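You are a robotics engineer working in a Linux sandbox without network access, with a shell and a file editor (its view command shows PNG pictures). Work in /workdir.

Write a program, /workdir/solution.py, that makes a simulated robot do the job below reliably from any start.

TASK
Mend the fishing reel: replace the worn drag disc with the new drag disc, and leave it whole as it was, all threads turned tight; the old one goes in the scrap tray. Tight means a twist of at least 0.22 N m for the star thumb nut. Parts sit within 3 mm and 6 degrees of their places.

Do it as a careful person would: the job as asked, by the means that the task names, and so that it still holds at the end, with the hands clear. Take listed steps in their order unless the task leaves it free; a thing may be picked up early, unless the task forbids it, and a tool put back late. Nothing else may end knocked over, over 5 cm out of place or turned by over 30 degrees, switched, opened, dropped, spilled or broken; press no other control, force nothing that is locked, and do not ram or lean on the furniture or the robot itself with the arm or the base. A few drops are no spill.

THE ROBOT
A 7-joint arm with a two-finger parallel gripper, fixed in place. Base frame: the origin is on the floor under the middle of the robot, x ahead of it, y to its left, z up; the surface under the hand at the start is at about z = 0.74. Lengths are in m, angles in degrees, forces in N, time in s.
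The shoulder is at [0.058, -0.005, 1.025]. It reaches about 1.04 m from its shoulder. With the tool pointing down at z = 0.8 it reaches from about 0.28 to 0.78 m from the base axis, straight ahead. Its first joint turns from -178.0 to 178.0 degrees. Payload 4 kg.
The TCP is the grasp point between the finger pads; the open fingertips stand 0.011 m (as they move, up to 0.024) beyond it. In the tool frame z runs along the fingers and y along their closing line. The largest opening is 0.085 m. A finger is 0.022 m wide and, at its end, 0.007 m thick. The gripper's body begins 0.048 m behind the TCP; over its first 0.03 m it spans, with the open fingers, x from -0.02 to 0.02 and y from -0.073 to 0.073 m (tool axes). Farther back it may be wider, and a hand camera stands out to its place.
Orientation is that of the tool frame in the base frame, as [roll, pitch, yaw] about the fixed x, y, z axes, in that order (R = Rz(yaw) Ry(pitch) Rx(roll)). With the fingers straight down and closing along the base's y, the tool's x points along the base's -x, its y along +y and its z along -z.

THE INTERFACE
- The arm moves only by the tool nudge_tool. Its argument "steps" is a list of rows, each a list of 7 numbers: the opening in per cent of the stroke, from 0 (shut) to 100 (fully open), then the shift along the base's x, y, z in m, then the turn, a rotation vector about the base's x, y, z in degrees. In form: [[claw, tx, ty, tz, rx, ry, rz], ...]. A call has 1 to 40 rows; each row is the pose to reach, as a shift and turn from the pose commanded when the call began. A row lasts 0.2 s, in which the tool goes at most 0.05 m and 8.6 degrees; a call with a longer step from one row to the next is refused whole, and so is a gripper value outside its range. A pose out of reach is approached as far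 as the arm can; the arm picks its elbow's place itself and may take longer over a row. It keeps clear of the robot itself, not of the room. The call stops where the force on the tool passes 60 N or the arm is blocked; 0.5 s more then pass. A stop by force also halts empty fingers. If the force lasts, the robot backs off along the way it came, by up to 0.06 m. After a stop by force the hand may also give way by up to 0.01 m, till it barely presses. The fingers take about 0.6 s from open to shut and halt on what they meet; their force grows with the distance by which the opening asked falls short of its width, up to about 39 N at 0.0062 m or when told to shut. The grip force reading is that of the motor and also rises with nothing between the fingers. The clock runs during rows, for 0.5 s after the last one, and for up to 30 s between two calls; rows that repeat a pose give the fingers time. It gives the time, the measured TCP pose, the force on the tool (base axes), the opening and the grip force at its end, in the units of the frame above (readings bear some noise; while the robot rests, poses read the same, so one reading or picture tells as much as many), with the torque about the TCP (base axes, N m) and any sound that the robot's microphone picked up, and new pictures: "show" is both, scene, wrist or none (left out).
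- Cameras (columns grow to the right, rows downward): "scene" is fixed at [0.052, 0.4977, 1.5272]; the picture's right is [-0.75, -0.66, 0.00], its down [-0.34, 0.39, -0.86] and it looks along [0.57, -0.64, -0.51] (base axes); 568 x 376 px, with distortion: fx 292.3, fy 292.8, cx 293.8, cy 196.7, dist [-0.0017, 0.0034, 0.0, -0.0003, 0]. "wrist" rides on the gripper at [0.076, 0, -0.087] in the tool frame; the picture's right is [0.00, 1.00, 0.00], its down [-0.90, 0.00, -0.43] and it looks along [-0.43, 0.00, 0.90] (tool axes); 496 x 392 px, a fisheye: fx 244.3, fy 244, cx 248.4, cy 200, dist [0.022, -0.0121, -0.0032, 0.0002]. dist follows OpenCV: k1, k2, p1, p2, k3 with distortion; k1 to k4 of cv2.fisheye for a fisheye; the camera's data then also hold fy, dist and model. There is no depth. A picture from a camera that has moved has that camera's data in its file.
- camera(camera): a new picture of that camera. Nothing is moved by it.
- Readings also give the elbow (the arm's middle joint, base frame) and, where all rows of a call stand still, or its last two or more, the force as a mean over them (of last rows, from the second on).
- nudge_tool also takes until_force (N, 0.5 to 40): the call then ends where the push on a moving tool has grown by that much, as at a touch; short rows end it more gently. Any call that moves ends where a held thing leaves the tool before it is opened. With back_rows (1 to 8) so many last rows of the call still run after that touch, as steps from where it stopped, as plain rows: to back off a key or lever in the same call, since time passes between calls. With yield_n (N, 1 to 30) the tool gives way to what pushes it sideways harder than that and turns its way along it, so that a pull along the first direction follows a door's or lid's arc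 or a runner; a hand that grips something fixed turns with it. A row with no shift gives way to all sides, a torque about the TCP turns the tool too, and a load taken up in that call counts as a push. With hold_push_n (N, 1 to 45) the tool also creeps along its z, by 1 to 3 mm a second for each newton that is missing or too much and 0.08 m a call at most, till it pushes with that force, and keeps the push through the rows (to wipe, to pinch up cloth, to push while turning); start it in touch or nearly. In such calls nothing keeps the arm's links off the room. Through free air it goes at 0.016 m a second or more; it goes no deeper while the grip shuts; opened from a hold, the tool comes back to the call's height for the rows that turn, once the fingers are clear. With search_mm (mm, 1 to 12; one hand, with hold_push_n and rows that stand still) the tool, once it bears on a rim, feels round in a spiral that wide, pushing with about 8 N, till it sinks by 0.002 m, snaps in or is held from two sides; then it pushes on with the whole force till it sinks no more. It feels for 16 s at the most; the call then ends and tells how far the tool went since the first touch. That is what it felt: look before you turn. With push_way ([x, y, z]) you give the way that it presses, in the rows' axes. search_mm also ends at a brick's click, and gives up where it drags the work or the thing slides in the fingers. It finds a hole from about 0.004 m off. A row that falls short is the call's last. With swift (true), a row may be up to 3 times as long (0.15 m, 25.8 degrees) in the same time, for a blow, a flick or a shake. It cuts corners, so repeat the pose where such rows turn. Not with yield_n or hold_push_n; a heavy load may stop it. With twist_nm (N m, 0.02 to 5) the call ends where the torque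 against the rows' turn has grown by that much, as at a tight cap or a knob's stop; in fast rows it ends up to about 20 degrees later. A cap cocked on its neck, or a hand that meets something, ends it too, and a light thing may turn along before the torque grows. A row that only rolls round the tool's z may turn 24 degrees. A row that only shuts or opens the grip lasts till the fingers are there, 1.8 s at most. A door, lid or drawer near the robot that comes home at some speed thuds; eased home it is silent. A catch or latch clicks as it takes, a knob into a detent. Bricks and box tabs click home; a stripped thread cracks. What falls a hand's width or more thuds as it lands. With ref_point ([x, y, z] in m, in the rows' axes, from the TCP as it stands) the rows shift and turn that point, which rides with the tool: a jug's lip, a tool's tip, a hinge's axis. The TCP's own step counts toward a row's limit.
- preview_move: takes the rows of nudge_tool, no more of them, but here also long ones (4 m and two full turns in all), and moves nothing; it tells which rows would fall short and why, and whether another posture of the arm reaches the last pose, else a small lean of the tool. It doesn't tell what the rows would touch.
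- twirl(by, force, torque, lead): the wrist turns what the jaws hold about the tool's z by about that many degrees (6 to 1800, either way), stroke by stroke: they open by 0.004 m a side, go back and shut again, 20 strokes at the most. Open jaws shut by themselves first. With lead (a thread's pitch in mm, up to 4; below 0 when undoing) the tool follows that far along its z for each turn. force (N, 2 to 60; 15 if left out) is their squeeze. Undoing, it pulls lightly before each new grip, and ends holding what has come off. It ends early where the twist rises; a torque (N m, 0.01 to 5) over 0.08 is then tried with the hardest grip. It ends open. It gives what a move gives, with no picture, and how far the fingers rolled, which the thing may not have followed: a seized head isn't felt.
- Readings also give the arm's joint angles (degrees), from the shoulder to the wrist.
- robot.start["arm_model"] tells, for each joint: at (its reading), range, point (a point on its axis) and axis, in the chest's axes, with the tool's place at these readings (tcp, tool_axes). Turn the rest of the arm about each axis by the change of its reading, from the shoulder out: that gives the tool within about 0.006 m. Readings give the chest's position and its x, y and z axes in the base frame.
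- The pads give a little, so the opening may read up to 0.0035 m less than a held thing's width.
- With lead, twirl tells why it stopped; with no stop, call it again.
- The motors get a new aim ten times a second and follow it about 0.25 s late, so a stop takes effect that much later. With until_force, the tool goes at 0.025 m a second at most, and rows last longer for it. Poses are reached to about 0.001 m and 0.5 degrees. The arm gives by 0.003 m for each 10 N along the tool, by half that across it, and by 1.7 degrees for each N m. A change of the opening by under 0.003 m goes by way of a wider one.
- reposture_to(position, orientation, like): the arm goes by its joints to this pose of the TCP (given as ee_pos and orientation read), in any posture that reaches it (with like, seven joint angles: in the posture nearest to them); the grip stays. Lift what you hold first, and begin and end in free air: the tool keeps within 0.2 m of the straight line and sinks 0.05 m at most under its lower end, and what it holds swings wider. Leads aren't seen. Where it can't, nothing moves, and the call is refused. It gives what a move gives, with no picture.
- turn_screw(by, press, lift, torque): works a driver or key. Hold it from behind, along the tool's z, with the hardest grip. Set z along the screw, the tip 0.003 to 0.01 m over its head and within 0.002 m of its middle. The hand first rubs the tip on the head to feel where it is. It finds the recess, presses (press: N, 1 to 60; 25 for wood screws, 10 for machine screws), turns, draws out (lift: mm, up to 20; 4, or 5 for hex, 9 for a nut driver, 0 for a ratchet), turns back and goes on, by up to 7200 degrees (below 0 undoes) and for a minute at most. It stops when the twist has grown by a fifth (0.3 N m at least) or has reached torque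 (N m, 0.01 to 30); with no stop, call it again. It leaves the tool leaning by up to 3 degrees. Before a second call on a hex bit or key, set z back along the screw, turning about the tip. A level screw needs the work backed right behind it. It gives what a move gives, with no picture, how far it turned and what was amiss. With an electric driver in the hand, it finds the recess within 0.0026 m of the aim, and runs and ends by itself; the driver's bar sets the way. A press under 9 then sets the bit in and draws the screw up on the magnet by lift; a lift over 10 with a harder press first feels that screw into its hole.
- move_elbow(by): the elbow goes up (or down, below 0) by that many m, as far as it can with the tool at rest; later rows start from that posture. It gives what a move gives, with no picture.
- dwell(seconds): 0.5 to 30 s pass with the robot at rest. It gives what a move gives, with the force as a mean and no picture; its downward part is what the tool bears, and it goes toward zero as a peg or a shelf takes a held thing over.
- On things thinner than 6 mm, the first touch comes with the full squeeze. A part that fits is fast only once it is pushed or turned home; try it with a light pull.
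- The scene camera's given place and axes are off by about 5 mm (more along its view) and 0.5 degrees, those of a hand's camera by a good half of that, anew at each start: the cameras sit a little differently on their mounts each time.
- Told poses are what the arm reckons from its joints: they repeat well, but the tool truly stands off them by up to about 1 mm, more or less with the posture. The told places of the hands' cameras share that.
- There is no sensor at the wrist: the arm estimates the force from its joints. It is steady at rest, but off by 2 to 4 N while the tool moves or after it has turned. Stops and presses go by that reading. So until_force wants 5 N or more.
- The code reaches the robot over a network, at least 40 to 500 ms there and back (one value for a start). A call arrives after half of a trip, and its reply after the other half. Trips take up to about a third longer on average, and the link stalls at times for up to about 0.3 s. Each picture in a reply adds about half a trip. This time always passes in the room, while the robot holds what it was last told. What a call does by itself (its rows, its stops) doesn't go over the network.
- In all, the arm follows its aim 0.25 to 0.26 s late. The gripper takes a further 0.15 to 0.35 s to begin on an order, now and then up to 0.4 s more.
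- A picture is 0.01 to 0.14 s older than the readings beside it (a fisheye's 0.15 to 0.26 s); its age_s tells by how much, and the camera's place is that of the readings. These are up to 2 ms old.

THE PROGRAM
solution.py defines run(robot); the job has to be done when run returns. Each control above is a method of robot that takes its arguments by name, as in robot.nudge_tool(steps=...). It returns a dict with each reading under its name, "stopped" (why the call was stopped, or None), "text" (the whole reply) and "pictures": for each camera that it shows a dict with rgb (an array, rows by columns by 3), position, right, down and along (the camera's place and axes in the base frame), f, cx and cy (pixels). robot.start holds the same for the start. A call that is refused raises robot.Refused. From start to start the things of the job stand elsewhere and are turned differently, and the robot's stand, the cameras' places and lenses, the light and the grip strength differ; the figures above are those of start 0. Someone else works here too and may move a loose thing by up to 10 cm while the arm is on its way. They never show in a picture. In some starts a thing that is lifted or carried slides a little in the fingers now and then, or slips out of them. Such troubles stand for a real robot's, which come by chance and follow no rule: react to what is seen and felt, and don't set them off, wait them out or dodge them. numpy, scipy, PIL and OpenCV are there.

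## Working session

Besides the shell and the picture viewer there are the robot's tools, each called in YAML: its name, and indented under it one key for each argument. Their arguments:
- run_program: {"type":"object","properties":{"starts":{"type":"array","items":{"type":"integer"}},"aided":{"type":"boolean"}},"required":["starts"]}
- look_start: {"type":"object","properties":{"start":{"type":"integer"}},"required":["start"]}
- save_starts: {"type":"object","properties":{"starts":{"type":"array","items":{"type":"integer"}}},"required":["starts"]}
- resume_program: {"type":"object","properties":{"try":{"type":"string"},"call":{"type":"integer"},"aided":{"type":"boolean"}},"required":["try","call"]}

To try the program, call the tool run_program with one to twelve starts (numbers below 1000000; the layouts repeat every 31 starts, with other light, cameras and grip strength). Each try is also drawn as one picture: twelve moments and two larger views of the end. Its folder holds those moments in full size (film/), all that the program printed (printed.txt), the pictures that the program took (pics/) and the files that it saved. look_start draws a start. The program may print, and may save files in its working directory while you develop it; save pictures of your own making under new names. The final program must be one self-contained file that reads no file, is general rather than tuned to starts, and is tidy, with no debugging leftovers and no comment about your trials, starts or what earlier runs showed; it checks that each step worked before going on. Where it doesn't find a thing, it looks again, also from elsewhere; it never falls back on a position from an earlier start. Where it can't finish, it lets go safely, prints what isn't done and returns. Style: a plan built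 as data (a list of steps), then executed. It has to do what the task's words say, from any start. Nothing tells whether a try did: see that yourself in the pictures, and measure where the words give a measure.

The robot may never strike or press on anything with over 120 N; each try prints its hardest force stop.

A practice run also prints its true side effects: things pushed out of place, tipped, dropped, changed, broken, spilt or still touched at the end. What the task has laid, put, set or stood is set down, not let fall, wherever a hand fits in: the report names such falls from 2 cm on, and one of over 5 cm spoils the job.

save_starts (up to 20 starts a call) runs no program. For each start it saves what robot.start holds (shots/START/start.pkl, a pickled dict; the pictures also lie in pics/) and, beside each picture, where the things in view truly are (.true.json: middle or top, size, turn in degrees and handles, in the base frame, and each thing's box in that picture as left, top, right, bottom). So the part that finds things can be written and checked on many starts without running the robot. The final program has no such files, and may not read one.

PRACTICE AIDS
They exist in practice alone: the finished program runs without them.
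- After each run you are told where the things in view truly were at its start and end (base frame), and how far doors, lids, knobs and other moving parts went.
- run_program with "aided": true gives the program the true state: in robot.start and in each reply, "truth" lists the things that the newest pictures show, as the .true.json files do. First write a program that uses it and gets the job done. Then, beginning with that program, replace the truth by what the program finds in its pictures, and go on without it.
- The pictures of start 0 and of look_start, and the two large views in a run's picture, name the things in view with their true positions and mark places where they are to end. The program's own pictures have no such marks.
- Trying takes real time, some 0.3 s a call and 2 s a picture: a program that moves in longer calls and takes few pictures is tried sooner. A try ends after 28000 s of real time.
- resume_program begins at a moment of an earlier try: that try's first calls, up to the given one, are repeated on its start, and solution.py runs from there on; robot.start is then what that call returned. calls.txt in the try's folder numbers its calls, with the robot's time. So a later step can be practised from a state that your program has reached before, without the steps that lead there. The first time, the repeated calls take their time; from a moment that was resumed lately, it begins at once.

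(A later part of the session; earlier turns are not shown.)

```bash
cd /workdir; cat src/c_vision.py src/d_arm.py
```

```text
# ------------------------------------------------------------------ vision

class Lens:
    """A camera's geometry, corrected by a shift, a turn and a zoom of its mount."""

    def __init__(self, picture, mount):
        axes = np.array([picture["right"], picture["down"], picture["along"]])
        self.picture = picture
        self.eye = picture["position"] + mount[:3] @ axes
        self.axes = turn(*mount[3:6]) @ axes
        self.focal = np.array([picture["f"], picture.get("fy", picture["f"])]) * (1 + mount[6])
        self.centre = np.array([picture["cx"], picture["cy"]])

    def project(self, points):
        seen = (points - self.eye) @ self.axes.T
        off_axis = np.hypot(seen[..., 0], seen[..., 1]) + 1e-12
        if self.picture.get("model") == "fisheye":
            angle = np.arctan2(off_axis, seen[..., 2])
            k1, k2, k3, k4 = self.picture["dist"]
            a2 = np.minimum(angle * angle, 1.7)
            spread = angle * (1 + a2 * (k1 + a2 * (k2 + a2 * (k3 + a2 * k4))))
        else:
            spread = off_axis / np.maximum(seen[..., 2], 1e-3)
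        return seen[..., :2] * (spread / off_axis)[..., None] * self.focal + self.centre

    def sample(self, image, points):
        """What an image shows at a lattice of points; zero outside it."""
        return cv2.remap(image, self.project(points).astype(np.float32), None, cv2.INTER_LINEAR)


class View(Lens):
    """A picture. From the row `hand_row` down, the hand may hide the table."""

    def __init__(self, picture, mount, hand_row):
        super().__init__(picture, mount)
        self.hand_row = hand_row
        self.rgb = picture["rgb"].astype(np.float32)
        red, green, blue = cv2.split(np.log(cv2.GaussianBlur(self.rgb, (0, 0), 0.7) + 8))
        tones = np.dstack([red - green, green - blue, green])
        bluish = (abs(blue - red - 0.65) < 0.35) & (abs(green - 4.5) < 0.75)
        self.tones = tones - np.median(tones[bluish] if bluish.any() else tones[0], axis=0)

    def match(self, colour):
        """Per pixel: 1 for this colour, 0.3 for its hue alone, -1 for others, 0 if hidden."""
        low, high = np.array(colour, np.float32).T
        inside = np.minimum(self.tones - low, high - self.tones) / 0.08
        evidence = np.clip(inside, np.float32([-1, -1, 0.3]), 1).min(axis=2)
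        evidence[self.hand_row:] = 0
        return evidence


def fill_hull(image, pixels, value):
    hull = cv2.convexHull(np.round(16 * np.clip(pixels, -2000, 2000)).astype(np.int32))
    cv2.fillConvexPoly(image, hull, value, shift=4)


def peaks(score, spacing, least):
    """Rows and columns of the local maxima of a map, the highest first."""
    found = np.argwhere((score == cv2.dilate(score, round_kernel(spacing))) & (score > least))
    return sorted(map(tuple, found), key=lambda cell: -score[cell])


def reel_hints(view):
    """Places where a picture shows the spool's blue together with the board's brown."""
    cell = 0.005
    points = lattice((0.3, 0.0), TABLE + 0.05, 0.9, cell)

    def share(colour, blur):
        seen = (view.sample(view.match(colour), points) > 0.35).astype(np.float32)
        return cv2.GaussianBlur(seen, (0, 0), blur / cell)

    in_reach = abs(apart(points, 0.0) - 0.58) < 0.3
    score = share(SPOOL_BLUE, 0.03) * np.minimum(share(BROWN, 0.05), 0.05) * in_reach
    return [points[cell] for cell in peaks(score, 20, 0.002)[:2]]


def recognise_reel(view, near):
    """The reel's rough pose from the colours of its knobs, spool and board, or None."""
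    cell, half = 0.002, 0.24
    layers = []
    for colour, marks in REEL_MARKS:
        seen = view.sample(view.match(colour), lattice(near, TABLE + marks[0, 2], half, cell))
        layers.append((cv2.GaussianBlur(np.maximum(seen, 0), (0, 0), 0.003 / cell), marks))
    points = lattice(near, TABLE, half, cell).reshape(-1, 3)
    best, reel = 0.25, None
    for yaw in np.arange(0.0, 360.0, 3.0):
        score = 1.0
        for layer, marks in layers:
            offsets = np.round(Pose((0, 0, 0), yaw).spread(marks) / cell).astype(int)
            score *= np.mean([np.roll(layer, (-y, -x), (0, 1)) for x, y, _ in offsets], axis=0)
        if score.max() > best:
            best, reel = score.max(), Pose(points[score.argmax()], yaw)
    return reel


def find_dots(view, reel, within):
    """The spool's dots that are seen whole: their places, and those in the reel's frame."""
    cell = 0.0005
    points = lattice(reel.place, SPOOL_TOP, 0.06, cell)
    red, _, blue = cv2.split(view.sample(view.rgb, points))
    shade = np.sqrt(np.maximum(blue - red, 0) + 10)
    on_spool = (view.sample(view.match(SPOOL_BLUE), points) > 0).astype(np.float32)
    radii = apart(lattice((0, 0), 0, 0.007, cell), 0.0)
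    window, rim = radii < 0.007, abs(radii - 0.0065) < 0.0005
    dot = np.clip((radii - DOT_RADIUS) / 0.0015, -0.5, 0.5)
    dot = window * (dot - dot[window].mean()) / dot[window].std()

    def mean(image, weights):
        return cv2.filter2D(image, -1, weights / np.count_nonzero(weights))

    def summit(before, at, after):
        return cell * (before - after) / (2 * min(before - 2 * at + after, -1e-6))

    variance = mean(shade ** 2, window) - mean(shade, window) ** 2
    likeness = mean(shade, dot) / np.sqrt(np.maximum(variance, 0.1))
    whole = mean(on_spool, rim) > 0.9
    dots = np.array([
        points[i, j] + [summit(*likeness[i, j - 1:j + 2]), summit(*likeness[i - 1:i + 2, j]), 0]
        for i, j in peaks(np.pad(likeness[1:-1, 1:-1], 1), 7, 0.72) if whole[i, j]
    ]).reshape(-1, 3)
    gaps = apart(dots[:, None], reel.spread(DOTS))
    near = gaps.min(axis=1) < within
    return dots[near], DOTS[gaps.argmin(axis=1)[near]]


def calibrate(views, reel):
    """The camera's mount and the reel's pose that explain the dots in all views."""
    sights = []
    for view in views:
        dots, own = find_dots(view, reel, 0.013)
        sights.append((view.picture, view.project(dots), own))
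    if sum(len(own) >= 3 for _, _, own in sights) < len(views) - 2:
        raise Mishap("too few of the spool's dots were seen")
    doubt = np.array([0.003] * 3 + [0.3] * 3 + [0.002] + [0.01] * 2 + [5.0])

    def unpack(values):
        return values[:7], Pose(reel.place + [*values[7:9], 0], reel.yaw + values[9])

    def errors(values):
        mount, pose = unpack(values)
        pixels = [Lens(picture, mount).project(pose.spread(own)) - seen
                  for picture, seen, own in sights]
        return np.r_[np.vstack(pixels).ravel() / 0.25, values / doubt]

    best = least_squares(errors, np.zeros(10), x_scale=doubt, loss="soft_l1")
    if np.median(abs(best.fun)) > 3:
        raise Mishap("the views of the reel disagree")
    return unpack(best.x)


class Outline:
    """Fits the outline of a thing to the evidence for its colour in some views."""
    SIZE = 160
    STRIDES = np.diag([0.003, 0.003, 0.004, 12.0, 16.0, 16.0])
    SLIDE, RISE, TUMBLE = (0, 1), (0, 1, 2), (0, 1, 2, 4, 5)

    def __init__(self, thing, sights, near):
        self.thing = thing
        self.splits = np.cumsum([len(solid) for solid in thing.solids])[:-1]
        self.patches = []
        per_metre = self.SIZE / (2 * thing.radius + 0.045)
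        self.fringe = round_kernel(0.006 * per_metre)
        for view, evidence in sights:
            zoom = per_metre * np.linalg.norm(near - view.eye) / view.focal[0]
            shift = self.SIZE / 2 - zoom * view.project(near)
            patch = cv2.warpAffine(evidence, np.c_[zoom * np.eye(2), shift], (self.SIZE,) * 2)
            patch = cv2.GaussianBlur(patch, (0, 0), 0.0012 * per_metre)
            self.patches.append((view, zoom, shift, patch))

    def shapes(self, pose):
        corners = pose.spread(self.thing.corners)
        for view, zoom, shift, patch in self.patches:
            shape = np.zeros(patch.shape, np.float32)
            for pixels in np.split(view.project(corners) * zoom + shift, self.splits):
                fill_hull(shape, pixels, 1)
            yield shape, patch

    def score(self, pose):
        return sum((shape * patch).sum() for shape, patch in self.shapes(pose))

    def overlap(self, pose):
        """From 0 to 1: how well the outline and the patch of colour agree."""
        both = either = sure = 0
        for shape, patch in self.shapes(pose):
            both += shape[patch > 0].sum()
            sure += shape[patch > 0.4].sum()
            either += (shape * np.clip(-3 * patch, 0.4, 1))[patch <= 0].sum()
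            either += (cv2.dilate(shape, self.fringe) - shape)[patch > 0.4].sum()
        return min(both, 2 * sure) / max(both + either, 1)

    def fit(self, pose, freedom):
        """Climb from a pose to the best one, changing only some of its numbers."""
        strides = self.STRIDES[[*freedom] if self.thing.is_round else [*freedom, 3]]
        best = self.score(pose)
        for scale in (1, 1 / 2, 1 / 4, 1 / 8, 1 / 24):
            improved = True
            while improved:
                improved = False
                for stride in np.vstack([strides, -strides]):
                    trial = Pose.from_numbers(pose.numbers + scale * stride)
                    score = self.score(trial)
                    if score > best:
                        pose, best, improved = trial, score, True
        return pose

    def best(self, poses, freedom):
        return max((self.fit(pose, freedom) for pose in poses), key=self.score)


# ------------------------------------------------------------ arm and hand

# A pose of the hand has its z toward the wrist and its x away from the camera.
OPEN = 0.085
CAMERA_BEHIND = 0.076
WRIST = 0.31 * UP
REACH = (0.29, 0.715)           # of the wrist from the shoulder
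LEAN_RANGE = (-40.0, 70.0)      # of a hand at the table: camera down, camera up


def tip_reach(gap):
    """How far the fingertips stand beyond the TCP."""
    return np.interp(gap, (0.02, 0.04, 0.05, 0.06, 0.072, OPEN),
                     (0.0243, 0.0231, 0.0215, 0.0194, 0.016, 0.0114))


@cache
def hand_points(gap):
    """Points all over the fingers, the gripper's body, the camera and the wrist."""
    def span(low, high, step):
        return np.linspace(low, high, int(np.ceil((high - low) / step)) + 1)

    tip, pad = -tip_reach(gap), gap / 2
    boxes = (((-0.011, 0.011), (pad, pad + 0.007), (tip, tip + 0.016), 0.004),
             ((-0.011, 0.011), (pad, pad + 0.015), (tip + 0.02, tip + 0.036), 0.006),
             ((-0.020, 0.020), (pad, pad + 0.032), (tip + 0.04, 0.048), 0.01),
             ((-0.020, 0.020), (0.0, 0.073), (0.048, 0.078), 0.01),
             ((-0.040, 0.040), (0.0, 0.060), (0.080, 0.140), 0.02),
             ((-0.105, -0.045), (0.0, 0.030), (0.068, 0.130), 0.012),
             ((-0.055, 0.055), (0.0, 0.055), (0.150, 0.360), 0.03))
    half = np.vstack([block(*(span(*ends, step) for ends in box)) for *box, step in boxes])
    return np.vstack([half, half * [1, -1, 1]])


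class Arm:
    """Moves the hand to absolute poses, by keeping track of the one last commanded."""

    def __init__(self, robot):
        self.robot = robot
        self.reading = start = robot.start
        self.gap = min(OPEN, start["finger_gap"])
        self.shoulder = start["chest position"] + np.dot(start["arm_model"]["point"][1],
                                                         start["chest axes"])
        self.aim = Pose(start["ee_pos"], bearing(start["ee_pos"]) + 180 + start["joint angles"][6])
        self.aim = self.commanded = self.pose

    @property
    def pose(self):
        tool = Rotation.from_euler("xyz", self.reading["orientation"], degrees=True).as_matrix()
        return Pose.from_axes(self.reading["ee_pos"], tool * [-1, 1, -1], self.aim.yaw)

    @staticmethod
    def unwound(pose):
        """The same pose, counted so that the last joint is within half a turn of its middle."""
        middle = bearing(pose.place) + 180
        return Pose(pose.place, middle + wrap(pose.yaw - middle), pose.lean)

    def reaches(self, pose):
        stretch = np.linalg.norm(pose.spread(WRIST) - self.shoulder)
        roll = abs(wrap(pose.yaw - bearing(pose.place) - 180))
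        return REACH[0] < stretch < REACH[1] and roll < 165 - pose.tilt / 2

    def drawn_in(self, pose):
        """An upright pose, moved toward the robot if it lies too far out."""
        wrist = pose.spread(WRIST) - self.shoulder
        excess = apart(wrist, 0.0) - np.sqrt((REACH[1] - 0.01) ** 2 - wrist[2] ** 2)
        return pose.shifted(-max(excess, 0.0) * along(bearing(wrist)))

    def move(self, goal, gap=None, step=0.03, swing=8.0, rest=0, **stops):
        """Go straight to a pose. Tells whether it got there without a stop."""
        self.gap = self.gap if gap is None else gap
        begin = self.aim
        way = goal.numbers - begin.numbers
        rows = max(np.linalg.norm(way[:3]) / step, (abs(way[3]) + np.linalg.norm(way[4:])) / swing)
        rows = max(1, int(np.ceil(rows - 1e-6)))
        path = [Pose.from_numbers(begin.numbers + way * min(row / rows, 1))
                for row in range(1, rows + rest + 1)]
        per_call = min(40, int(175 / max(abs(way[3]) / rows, 1)))
        for first in range(0, len(path), per_call):
            leg = path[first:first + per_call]
            self.reading = self.robot.nudge_tool(steps=[self.row(pose) for pose in leg], **stops)
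            if self.reading["stopped"] or "out of reach" in self.reading["text"]:
                self.aim = leg[len(leg) // 2]
                self.aim = self.commanded = self.stopping_pose(begin, way)
                return False
            self.aim = self.commanded = leg[-1]
        return True

    def row(self, pose):
        swing = Rotation.from_matrix(pose.axes @ self.commanded.axes.T).as_rotvec(degrees=True)
        return np.r_[100 * self.gap / OPEN, pose.place - self.commanded.place, swing].tolist()

    def stopping_pose(self, begin, way):
        """After a touch the robot holds a pose on its line; else the one that it is in."""
        if "row's line" not in self.reading["text"] or abs(way[3:]).max() > 0.5:
            return self.pose
        line = way[:3] / max(np.linalg.norm(way[:3]), 1e-9)
        return begin.shifted(line * (line @ (self.pose.place - begin.place)))

    def trim(self, share):
        """In free air, let the next move make up for a share of the present error."""
        error = self.pose.numbers - self.commanded.numbers
        self.commanded = Pose.from_numbers(self.commanded.numbers + share * error)


# --------------------------------------------------------------- the table

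class TableMap:
    """What stands on the table round the reel, as a grid of heights."""
    CELL, HALF = 0.002, 0.56

    def __init__(self, reel):
        self.reel = reel
        self.points = lattice(reel.place, TABLE, self.HALF, self.CELL)
        self.bare = np.zeros(self.points.shape[:2], np.uint8)
        self.ground = self.heights = self.free = None
        self.widened = {}

    def cells(self, points):
        return (points[..., :2] - self.points[0, 0, :2]) / self.CELL

    def read(self, grid, points):
        cells = np.clip(np.round(self.cells(points)).astype(int), 0, len(grid) - 1)
        return grid[cells[..., 1], cells[..., 0]]

    def kernel(self, radius):
        return round_kernel(radius / self.CELL)

    def learn(self, view):
        self.bare |= view.sample(view.match(TABLE_BLUE), self.points) > 0.2

    def update(self, things):
        """Draw the reel and these things; large areas never seen bare count as tall."""
        self.ground = np.full(self.bare.shape, TABLE, np.float32)
        solids = [self.reel.spread(solid) for group, _ in REEL for solid in group]
        solids += [pose.spread(solid) for thing, pose in things.items() if thing is not TRAY
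                   for solid in thing.solids]
        solids.sort(key=lambda solid: solid[:, 2].max())
        if TRAY in things:
            solids = [things[TRAY].spread(TRAY.corners), things[TRAY].spread(TRAY_INSIDE), *solids]
        for solid in solids:
            fill_hull(self.ground, self.cells(solid), solid[:, 2].max())

        covered = (self.ground > TABLE + 0.001).astype(np.uint8)
        bare = cv2.morphologyEx(self.bare, cv2.MORPH_CLOSE, self.kernel(0.006))
        known = cv2.morphologyEx(bare, cv2.MORPH_OPEN, self.kernel(0.01))
        labels = cv2.connectedComponents(known | cv2.dilate(covered, self.kernel(0.03)))[1]
        known = labels == self.read(labels, self.reel.place)
        _, labels, stats, _ = cv2.connectedComponentsWithStats((~known).astype(np.uint8))
        large = stats[labels, cv2.CC_STAT_AREA] * self.CELL ** 2 > 0.02
        robot_side = (self.points - self.reel.place) @ along(bearing(self.reel.place)) < -0.25
        tall = ~known & large & ~robot_side
        self.free = bare & known & (1 - covered)
        self.heights = np.where(tall, np.float32(OVERHEAD - 0.06), self.ground)
        self.widened = {}

    def clear(self, points, margin):
        """Whether points are over all things, and over all within a margin beside them."""
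        if margin not in self.widened:
            self.widened[margin] = cv2.dilate(self.heights, self.kernel(margin))
        return bool((points[:, 2] > self.read(self.widened[margin], points)).all())

    def parking_spots(self):
        """Costs and places of bare spots; roomy ones near the reel cost least."""
        room = cv2.distanceTransform(self.free, cv2.DIST_L2, 5)[::8, ::8] * self.CELL
        points = self.points[::8, ::8]
        from_base, from_reel = apart(points, 0.0), apart(points, self.reel.place)
        cost = 200 * from_reel + 50 * from_base + 600 * np.maximum(0.075 - room, 0)
        usable = (room > 0.04) & (abs(from_base - 0.54) < 0.17) & (from_reel < 0.32)
        return list(zip(cost[usable], points[usable]))


@dataclass
class Grasp:
    hand: Pose          # where the hand closes
    width: float        # what the fingers should then read
    opening: float      # their gap before and after
    pitch: float = 0.0  # of the hand against the part's axis
    square: bool = True  # the part is held as it must be to go on the spindle


def possible_grasps(part, pose):
    """Every way to hold a part that lies in this pose, with its cost."""
    for spin in np.arange(0.0, 360.0, 15.0 if part.is_round else 60.0):
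        hand = Pose(pose.spread((part.hold - part.height / 2) * UP), pose.yaw + spin, pose.lean)
        for aside, higher in product((0.0, -0.006, 0.006), (0.0, 0.002)):
            cost = 3000 * abs(aside) + 6000 * higher + 0.008 * hand.tilt ** 2
            yield (cost, Pose(hand.spread([aside, 0, higher]), hand.yaw, hand.lean), part.width,
                   0.0, aside == higher == pose.tilt == 0)
        for pitch in (*range(-160, -19, 10), *range(20, 161, 10)):
            axes = hand.axes @ turn(0.0, 0.0, 90.0) @ turn(0.0, float(pitch), 0.0)
            leaning = Pose.from_axes(pose.spread(part.girth * UP), axes, 0.0)
            if leaning.tilt > LEAN_RANGE[1] + 1:
                continue
            to_set_down = np.clip(pitch, *LEAN_RANGE)
            for aside, depth in product((0.0, -0.004, 0.004, -0.008, 0.008), (0.006, 0.004, 0.002)):
                cost = (35 + 3 * abs(pitch - to_set_down) + 1500 * abs(aside) - 3000 * depth
                        + 0.008 * (leaning.tilt ** 2 + to_set_down ** 2) + 20)
                place = leaning.spread([aside, 0, tip_reach(2 * part.radius) - depth])
                yield cost, Pose(place, leaning.yaw, leaning.lean), 2 * part.radius, pitch, False
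```

```bash
cd /workdir; cat -n src/e_mender.py | head -330
```

```text
     1	# -------------------------------------------------------------- the skills
     2	
     3	MARGINS = ((0.012, 0), (0.006, 6), (0.003, 14), (0.0, 50))     # beside the hand, with costs
     4	SLACKS = ((0.016, 0), (0.008, 10))                             # of the open fingers, with costs
     5	FEELING = ((0, 0), (1.8, 0), (-1.8, 0), (0, 1.5), (0, -1.5), (3.6, 0), (-3.6, 0))   # mm
     6	TOUCH = 5.0         # N
     7	PRESS = 16.0        # N, to snap the cap home
     8	TIGHT = 0.40        # N m, well over the least that counts
     9	WRIST_GIVE = 1.7    # degrees for each N m
    10	
    11	
    12	class Mender:
    13	    """The robot's skills, and what it believes about the things."""
    14	
    15	    def __init__(self, robot):
    16	        self.robot = robot
    17	        self.arm = Arm(robot)
    18	        self.mount = np.zeros(7)
    19	        self.reel = self.table = None
    20	        self.where = {}             # the last known pose of each thing
    21	        self.lost = set()           # things that must be searched for
    22	        self.held = self.grasp = self.in_hand = None
    23	
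    24	    # ---- what is believed
    25	
    26	    def seated(self, part, yaw=0.0):
    27	        return Pose(self.reel.place, yaw).at_height(part.seat + part.height / 2)
    28	
    29	    def on_spindle(self, part):
    30	        return (part is not self.held and part not in self.lost
    31	                and apart(self.where[part].place, self.reel.place) < 0.005)
    32	
    33	    def foot(self, part):
    34	        return self.where[part].spread(part.corners)[:, 2].min()
    35	
    36	    def over_spindle(self, z):
    37	        """The hand on the reel's axis, with its fingers across the line of the knobs."""
    38	        return self.arm.unwound(Pose(self.reel.place, self.reel.yaw + 180)).at_height(z)
    39	
    40	    def others(self, but=None):
    41	        """The things that lie or sit in known places."""
    42	        return {thing: pose for thing, pose in self.where.items()
    43	                if thing not in (*self.lost, self.held, but)}
    44	
    45	    def redraw(self, without=None):
    46	        self.table.update(self.others(without))
    47	
    48	    # ---- moving
    49	
    50	    def move(self, goal, **options):
    51	        """Tells whether the hand got there; raises if what it held has slipped out."""
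    52	        arrived = self.arm.move(goal, **options)
    53	        slipped = "left the tool" in self.arm.reading["text"]
    54	        if self.held and (slipped or self.arm.reading["finger_gap"] < 0.004):
    55	            part, self.held = self.held, None
    56	            self.where[part] = self.arm.aim.at_height(TABLE)
    57	            self.lost.add(part)
    58	            raise Mishap(f"the {part.name} slipped out of the fingers")
    59	        return arrived
    60	
    61	    def go(self, goal, **options):
    62	        """A move on which nothing should be met."""
    63	        for _ in range(3):
    64	            if not self.move(goal, **options):
    65	                break
    66	            if np.linalg.norm(self.arm.pose.place - goal.place) < 0.004:
    67	                return self.arm.trim(0.3)
    68	            self.arm.trim(1.0)
    69	        raise Mishap(f"the arm did not arrive ({self.arm.reading['stopped'] or 'out of reach'})")
    70	
    71	    def feel(self, goal, force=TOUCH):
    72	        """A slow move; tells whether something was touched."""
    73	        return not self.move(goal, step=0.0012, until_force=force)
    74	
    75	    def settle(self, goal):
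    76	        """Come to rest at a pose more exactly than one move does."""
    77	        for _ in range(3):
    78	            self.go(goal, step=0.01, rest=1)
    79	            if apart(self.arm.pose.place, goal.place) < 0.0003:
    80	                break
    81	            self.arm.trim(0.6)
    82	
    83	    def travel(self, goal, gap=None, lowest=CARRY):
    84	        """Rise, cross at the lowest height at which the way is clear, and sink to the goal."""
    85	        begin, goal = self.arm.aim, self.arm.unwound(goal)
    86	        points = hand_points(max(self.arm.gap, gap or 0.0)) - 0.005 * UP
    87	        lowest = max(lowest, goal.place[2])
    88	        heights = [z for z in (lowest, CARRY, 0.93) if z >= lowest]
    89	        way = [Pose.from_numbers(numbers) for numbers in np.linspace(begin.numbers, goal.numbers, 30)]
    90	        level = next((z for z in heights if all(self.table.clear(pose.at_height(z).spread(points), 0.012)
    91	                                                for pose in way)), OVERHEAD)
    92	        ends = [begin.at_height(level), goal.at_height(level)]
    93	        if level == OVERHEAD:
    94	            ends = [self.arm.drawn_in(pose) for pose in ends]
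    95	        if level > begin.place[2] + 0.002:
    96	            self.go(ends[0])
    97	        if level > goal.place[2] + 0.002:
    98	            self.go(ends[1], gap=gap)
    99	        self.go(goal, gap=gap, rest=2)
   100	
   101	    def release(self):
   102	        """Open the fingers and draw them back along their length."""
   103	        self.held = None
   104	        self.arm.move(self.arm.aim, gap=self.grasp.opening)
   105	        self.arm.move(self.arm.aim.shifted(0.02 * self.arm.aim.axes[:, 2]), step=0.01)
   106	
   107	    def rise(self):
   108	        if self.arm.aim.place[2] < CARRY - 0.002:
   109	            self.go(self.arm.aim.at_height(CARRY), rest=2)
   110	
   111	    # ---- looking
   112	
   113	    def look(self):
   114	        picture = self.robot.camera(camera="wrist")["pictures"]["wrist"]
   115	        view = View(picture, self.mount, int(picture["cy"]) + (4 if self.held else 26))
   116	        if self.table:
   117	            self.table.learn(view)
   118	        return view
   119	
   120	    def above(self, place, yaw, z):
   121	        """The pose of the hand that puts its camera over a place."""
   122	        pose = Pose(place + CAMERA_BEHIND * along(yaw), yaw).at_height(z)
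   123	        return self.arm.unwound(self.arm.drawn_in(pose))
   124	
   125	    def sight(self, thing, view):
   126	        """A view with its evidence for a thing, less what the known things explain as well."""
   127	        known = [(self.reel, *group) for group in REEL]
   128	        known += [(pose, other.solids, other.colour) for other, pose in self.others(thing).items()]
   129	        known.sort(key=lambda entry: entry[0].spread(np.vstack(entry[1]))[:, 2].mean()
   130	                   - 0.01 * (entry[1] is TRAY.solids))
   131	        evidence = view.match(thing.colour)
   132	        explained = np.full_like(evidence, -1)
   133	        for pose, solids, colour in known:
   134	            cover = np.zeros(evidence.shape, np.uint8)
   135	            for solid in solids:
   136	                fill_hull(cover, view.project(pose.spread(solid)), 1)
   137	            match = cv2.dilate(view.match(colour), round_kernel(1))
   138	            explained[cover > 0] = -1
   139	            explained = np.maximum(explained, np.where(cv2.dilate(cover, round_kernel(3)), match, -1))
   140	        evidence[(evidence > 0) & (explained > evidence - 0.1)] = -0.1
   141	        return view, evidence
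   142	
   143	    def confirm(self, thing, within):
   144	        """Look whether a thing lies near where it should. Returns its pose as seen."""
   145	        believed = self.where[thing]
   146	        outline = Outline(thing, [self.sight(thing, self.look())], believed.place)
   147	        pose = outline.best([Pose(believed.place, believed.yaw + more) for more in (0, -20, 20)]
   148	                            if not thing.is_round else [believed], Outline.SLIDE)
   149	        if outline.overlap(pose) < 0.45 or apart(pose.place, believed.place) > within:
   150	            self.lost.add(thing)
   151	            raise Mishap(f"the {thing.name} is not where it should be")
   152	        return pose
   153	
   154	    def look_round(self, place):
   155	        """Three views of a place, from as low as is safe and from the side away from the reel."""
   156	        beside_reel = 0.02 < apart(place, self.reel.place) < 0.14
   157	        best_yaw = bearing(self.reel.place - place) if beside_reel else self.arm.aim.yaw
   158	        heights = [z for z in (0.84, CARRY, 0.95, OVERHEAD) if z > place[2] + 0.08]
   159	        self.redraw()
   160	        for z, more in product(heights, (0, 30, -30, 60, -60, 90, -90, 135, -135, 180)):
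   161	            yaw = best_yaw + more
   162	            stations = [self.above(Pose(place, yaw).spread([back, aside, 0]), yaw, z)
   163	                        for back, aside in ((-0.06, 0.08), (0.01, 0.0), (-0.06, -0.08))]
   164	            if all(self.arm.reaches(hand) and self.table.clear(hand.spread(hand_points(OPEN)), 0.012)
   165	                   for hand in stations):
   166	                views = []
   167	                for hand in stations:
   168	                    self.travel(hand, gap=None if self.held else OPEN, lowest=z)
   169	                    views.append(self.look())
   170	                return views
   171	        return []
   172	
   173	    def likely_places(self, thing, sights, near):
   174	        """Places, on the table or on what stands there, where the views agree on a thing."""
   175	        cell = 0.002
   176	        core = round_kernel(0.7 * thing.radius / cell).astype(np.float32)
   177	        whole = round_kernel(1.7 * thing.radius / cell).astype(np.float32)
   178	        support = cv2.dilate(self.table.ground, self.table.kernel(0.016))
   179	        scores, levels = [], []
   180	        for z in TABLE + np.arange(0.007, 0.015 if thing is TRAY else 0.125, 0.011):
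   181	            points = lattice(near, z, 0.26, cell)
   182	            seen = np.mean([view.sample(np.maximum(evidence, 0), points)
   183	                            for view, evidence in sights], axis=0) ** 2
   184	            score = cv2.filter2D(seen, -1, core / core.sum()) - cv2.filter2D(seen, -1, whole / whole.sum())
   185	            scores.append(score * (z < self.table.read(support, points) + 0.022))
   186	            levels.append(points)
   187	        level = np.argmax(scores, axis=0)
   188	        return [levels[level[cell]][cell] for cell in peaks(np.max(scores, axis=0), 8, 0.06)[:4]]
   189	
   190	    def resting_pose(self, outline, rough):
   191	        """How a thing lies: on the spindle, flat on what is under it, or at a slant."""
   192	        thing, yaw = outline.thing, rough.yaw
   193	        if apart(rough.place, self.reel.place) < 0.005:
   194	            upright = outline.fit(Pose(rough.place, yaw), Outline.RISE)
   195	            lowest = self.seated(thing, upright.yaw)
   196	            return lowest if upright.place[2] < lowest.place[2] + 0.005 else lowest.at_height(upright.place[2])
   197	        ground = float(self.table.read(self.table.ground, rough.place))
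   198	        faces = [(0, 0)] if thing.two_faced or thing is TRAY else [(0, 0), (180, 0)]
   199	        flat = outline.best([Pose(rough.place, yaw + more, face).at_height(level + thing.height / 2)
   200	                             for face, level, more in product(faces, (TABLE, ground),
   201	                                                              (0,) if thing.is_round else (0, 20, 40))],
   202	                            Outline.SLIDE)
   203	        if thing is TRAY:
   204	            return flat
   205	        near = apart(self.table.points, rough.place) < thing.radius + 0.004
   206	        if np.ptp(self.table.ground[near]) > 0.002:
   207	            slant = outline.best([Pose(rough.place, yaw + way / 3, tilt * along(way)[:2])
   208	                                  for tilt, way in product((30, 90, 150), range(0, 360, 60))], Outline.TUMBLE)
   209	        else:
   210	            slant = outline.best([Pose(rough.place, way, 90 * along(way)[:2]).at_height(ground + thing.radius)
   211	                                  for way in range(0, 360, 10)], Outline.SLIDE)
   212	        if outline.score(flat) > 0.93 * outline.score(slant) or abs(slant.tilt - 90) > 83:
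   213	            return Pose(flat.place, yaw) if thing is CAP else flat
   214	        axes = slant.axes * ([1, -1, -1] if thing.two_faced and slant.tilt > 90 else 1)
   215	        slant = Pose.from_axes(slant.place, axes, yaw)
   216	        if thing.is_round:
   217	            slant = Pose(slant.place, bearing(slant.lean) + 90, slant.lean)
   218	        return slant.shifted(max(TABLE - slant.spread(thing.corners)[:, 2].min(), 0) * UP)
   219	
   220	    def search(self, thing):
   221	        """Look for a lost thing where it was last, and then all round the reel."""
   222	        if thing not in self.lost:
   223	            return
   224	        last = self.where[thing]
   225	        lookouts = [self.reel.spread([x, y, 0]) for x, y in
   226	                    ((-0.17, 0), (-0.03, -0.2), (-0.03, 0.2), (0, 0), (-0.15, -0.3), (-0.15, 0.3), (0.1, 0))]
   227	        turns = (0,) if thing.is_round else (0, 45, 90, 135)
   228	        for lookout in (last.place, *lookouts):
   229	            for _ in range(3):
   230	                sights = [self.sight(thing, view) for view in self.look_round(lookout)]
   231	                found = []
   232	                for place in self.likely_places(thing, sights, lookout) if sights else ():
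   233	                    outline = Outline(thing, sights, place)
   234	                    rough = outline.best([Pose(place, last.yaw + more) for more in turns], Outline.TUMBLE)
   235	                    found.append((outline.overlap(rough), outline, rough))
   236	                overlap, outline, rough = max(found, key=lambda entry: entry[0], default=(0, None, None))
   237	                if overlap < 0.4:
   238	                    break
   239	                if overlap > 0.55 and apart(rough.place, lookout) < 0.015 + thing.radius:
   240	                    self.where[thing] = self.resting_pose(outline, rough)
   241	                    self.lost.remove(thing)
   242	                    return
   243	                lookout = rough.place
   244	        raise Mishap(f"the {thing.name} was not found")
   245	
   246	    def sight_spindle(self):
   247	        """Measure the reel's axis anew, in the posture in which the hand works on it."""
   248	        self.travel(self.above(self.reel.place, self.reel.yaw + 180, CARRY))
   249	        dots, own = find_dots(self.look(), self.reel, 0.004)
   250	        if len(dots) >= 3:
   251	            self.reel = self.reel.shifted(np.mean(dots - self.reel.spread(own), axis=0))
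   252	
   253	    # ---- gripping and setting down
   254	
   255	    def choose_grasp(self, part):
   256	        """The cheapest way to hold a part for which the hand has room."""
   257	        pose = self.where[part]
   258	        self.redraw(without=part)
   259	        if self.on_spindle(part):
   260	            return Grasp(self.over_spindle(self.foot(part) + part.hold), part.width, part.width + 0.016)
   261	        options = [(cost + tight + narrow + 0.02 * abs(wrap(hand.yaw - pose.yaw)), margin,
   262	                    Grasp(hand, width, width + slack, pitch, square))
   263	                   for cost, hand, width, pitch, square in possible_grasps(part, pose) if self.arm.reaches(hand)
   264	                   for (margin, tight), (slack, narrow) in product(MARGINS, SLACKS)]
   265	        for _, margin, grasp in sorted(options, key=lambda option: option[0]):
   266	            points = np.vstack([hand_points(grasp.width), hand_points(grasp.opening),
   267	                                hand_points(grasp.opening) + 0.02 * UP])
   268	            if self.table.clear(grasp.hand.spread(points), margin):
   269	                return replace(grasp, hand=self.arm.unwound(grasp.hand))
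   270	        self.lost.add(part)
   271	        raise Mishap(f"there is no room to grip the {part.name}")
   272	
   273	    def close_on(self, part):
   274	        """Shut the fingers, and check that they hold something as wide as the part."""
   275	        self.arm.move(self.arm.aim, gap=0.0, rest=1)
   276	        if abs(self.arm.reading["finger_gap"] - self.grasp.width) > 0.004:
   277	            self.release()
   278	            self.lost.add(part)
   279	            raise Mishap(f"the fingers missed the {part.name}")
   280	
   281	    def take_over(self, part):
   282	        hand, pose = self.arm.aim, self.where[part]
   283	        self.held = part
   284	        self.in_hand = Pose.from_axes((pose.place - hand.place) @ hand.axes, hand.axes.T @ pose.axes, 0.0)
   285	
   286	    def pick_up(self, part):
   287	        """Take a part from the spindle, or from wherever it lies."""
   288	        if self.held is part:
   289	            return
   290	        self.search(part)
   291	        if part is NUT and self.on_spindle(part):
   292	            return self.unscrew()
   293	        grasp = self.choose_grasp(part)
   294	        if grasp.square and not self.on_spindle(part):
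   295	            self.travel(self.above(self.where[part].place, grasp.hand.yaw, CARRY), gap=grasp.opening)
   296	            self.where[part] = self.confirm(part, 0.012)
   297	            grasp = self.choose_grasp(part)
   298	            self.travel(grasp.hand.shifted(0.065 * UP), gap=grasp.opening)
   299	            self.confirm(part, 0.004)
   300	        self.grasp, hand = grasp, grasp.hand
   301	        ready = hand.shifted(0.02 * hand.axes[:, 2])
   302	        if apart(self.arm.aim.place, ready.place) > 0.001 or abs(self.arm.aim.yaw - ready.yaw) > 1:
   303	            self.travel(ready.at_height(max(CARRY, ready.place[2])), gap=grasp.opening)
   304	        self.go(ready, gap=grasp.opening, step=0.02)
   305	        self.settle(ready)
   306	        if not self.move(hand, step=0.003, until_force=8) and self.arm.aim.place[2] > hand.place[2] + 0.003:
   307	            self.release()
   308	            self.lost.add(part)
   309	            raise Mishap(f"the fingers met something on their way to the {part.name}")
   310	        self.close_on(part)
   311	        self.take_over(part)
   312	        if not self.move(self.arm.aim.shifted(0.02 * UP), step=0.003, until_force=18):
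   313	            self.release()
   314	            self.lost.add(part)
   315	            raise Mishap(f"the {part.name} does not come away")
   316	        if self.arm.aim.place[2] < CARRY:
   317	            near_axis = apart(hand.place, self.reel.place) < 0.01
   318	            self.go(self.arm.aim.at_height(CARRY), step=0.005 if near_axis else 0.02)
   319	
   320	    def choose_placing(self, spots, surface):
   321	        """The hand's pose at which the held part comes down on a spot, as upright as it can."""
   322	        part, grasp = self.held, self.grasp
   323	        self.redraw()
   324	        shut = np.vstack([hand_points(grasp.width), self.in_hand.spread(part.corners)])
   325	        points = np.vstack([shut, hand_points(grasp.opening)])
   326	        options = []
   327	        for more, (askew, extra) in product(range(-180, 180, 15), ((0, 0), (-20, 60), (20, 60))):
   328	            yaw = self.arm.aim.yaw + more
   329	            hand = Pose((0, 0, 0), yaw, np.clip(grasp.pitch + askew, *LEAN_RANGE) * along(yaw + 90)[:2])
   330	            hand = hand.shifted(-hand.spread(self.in_hand.place))
```

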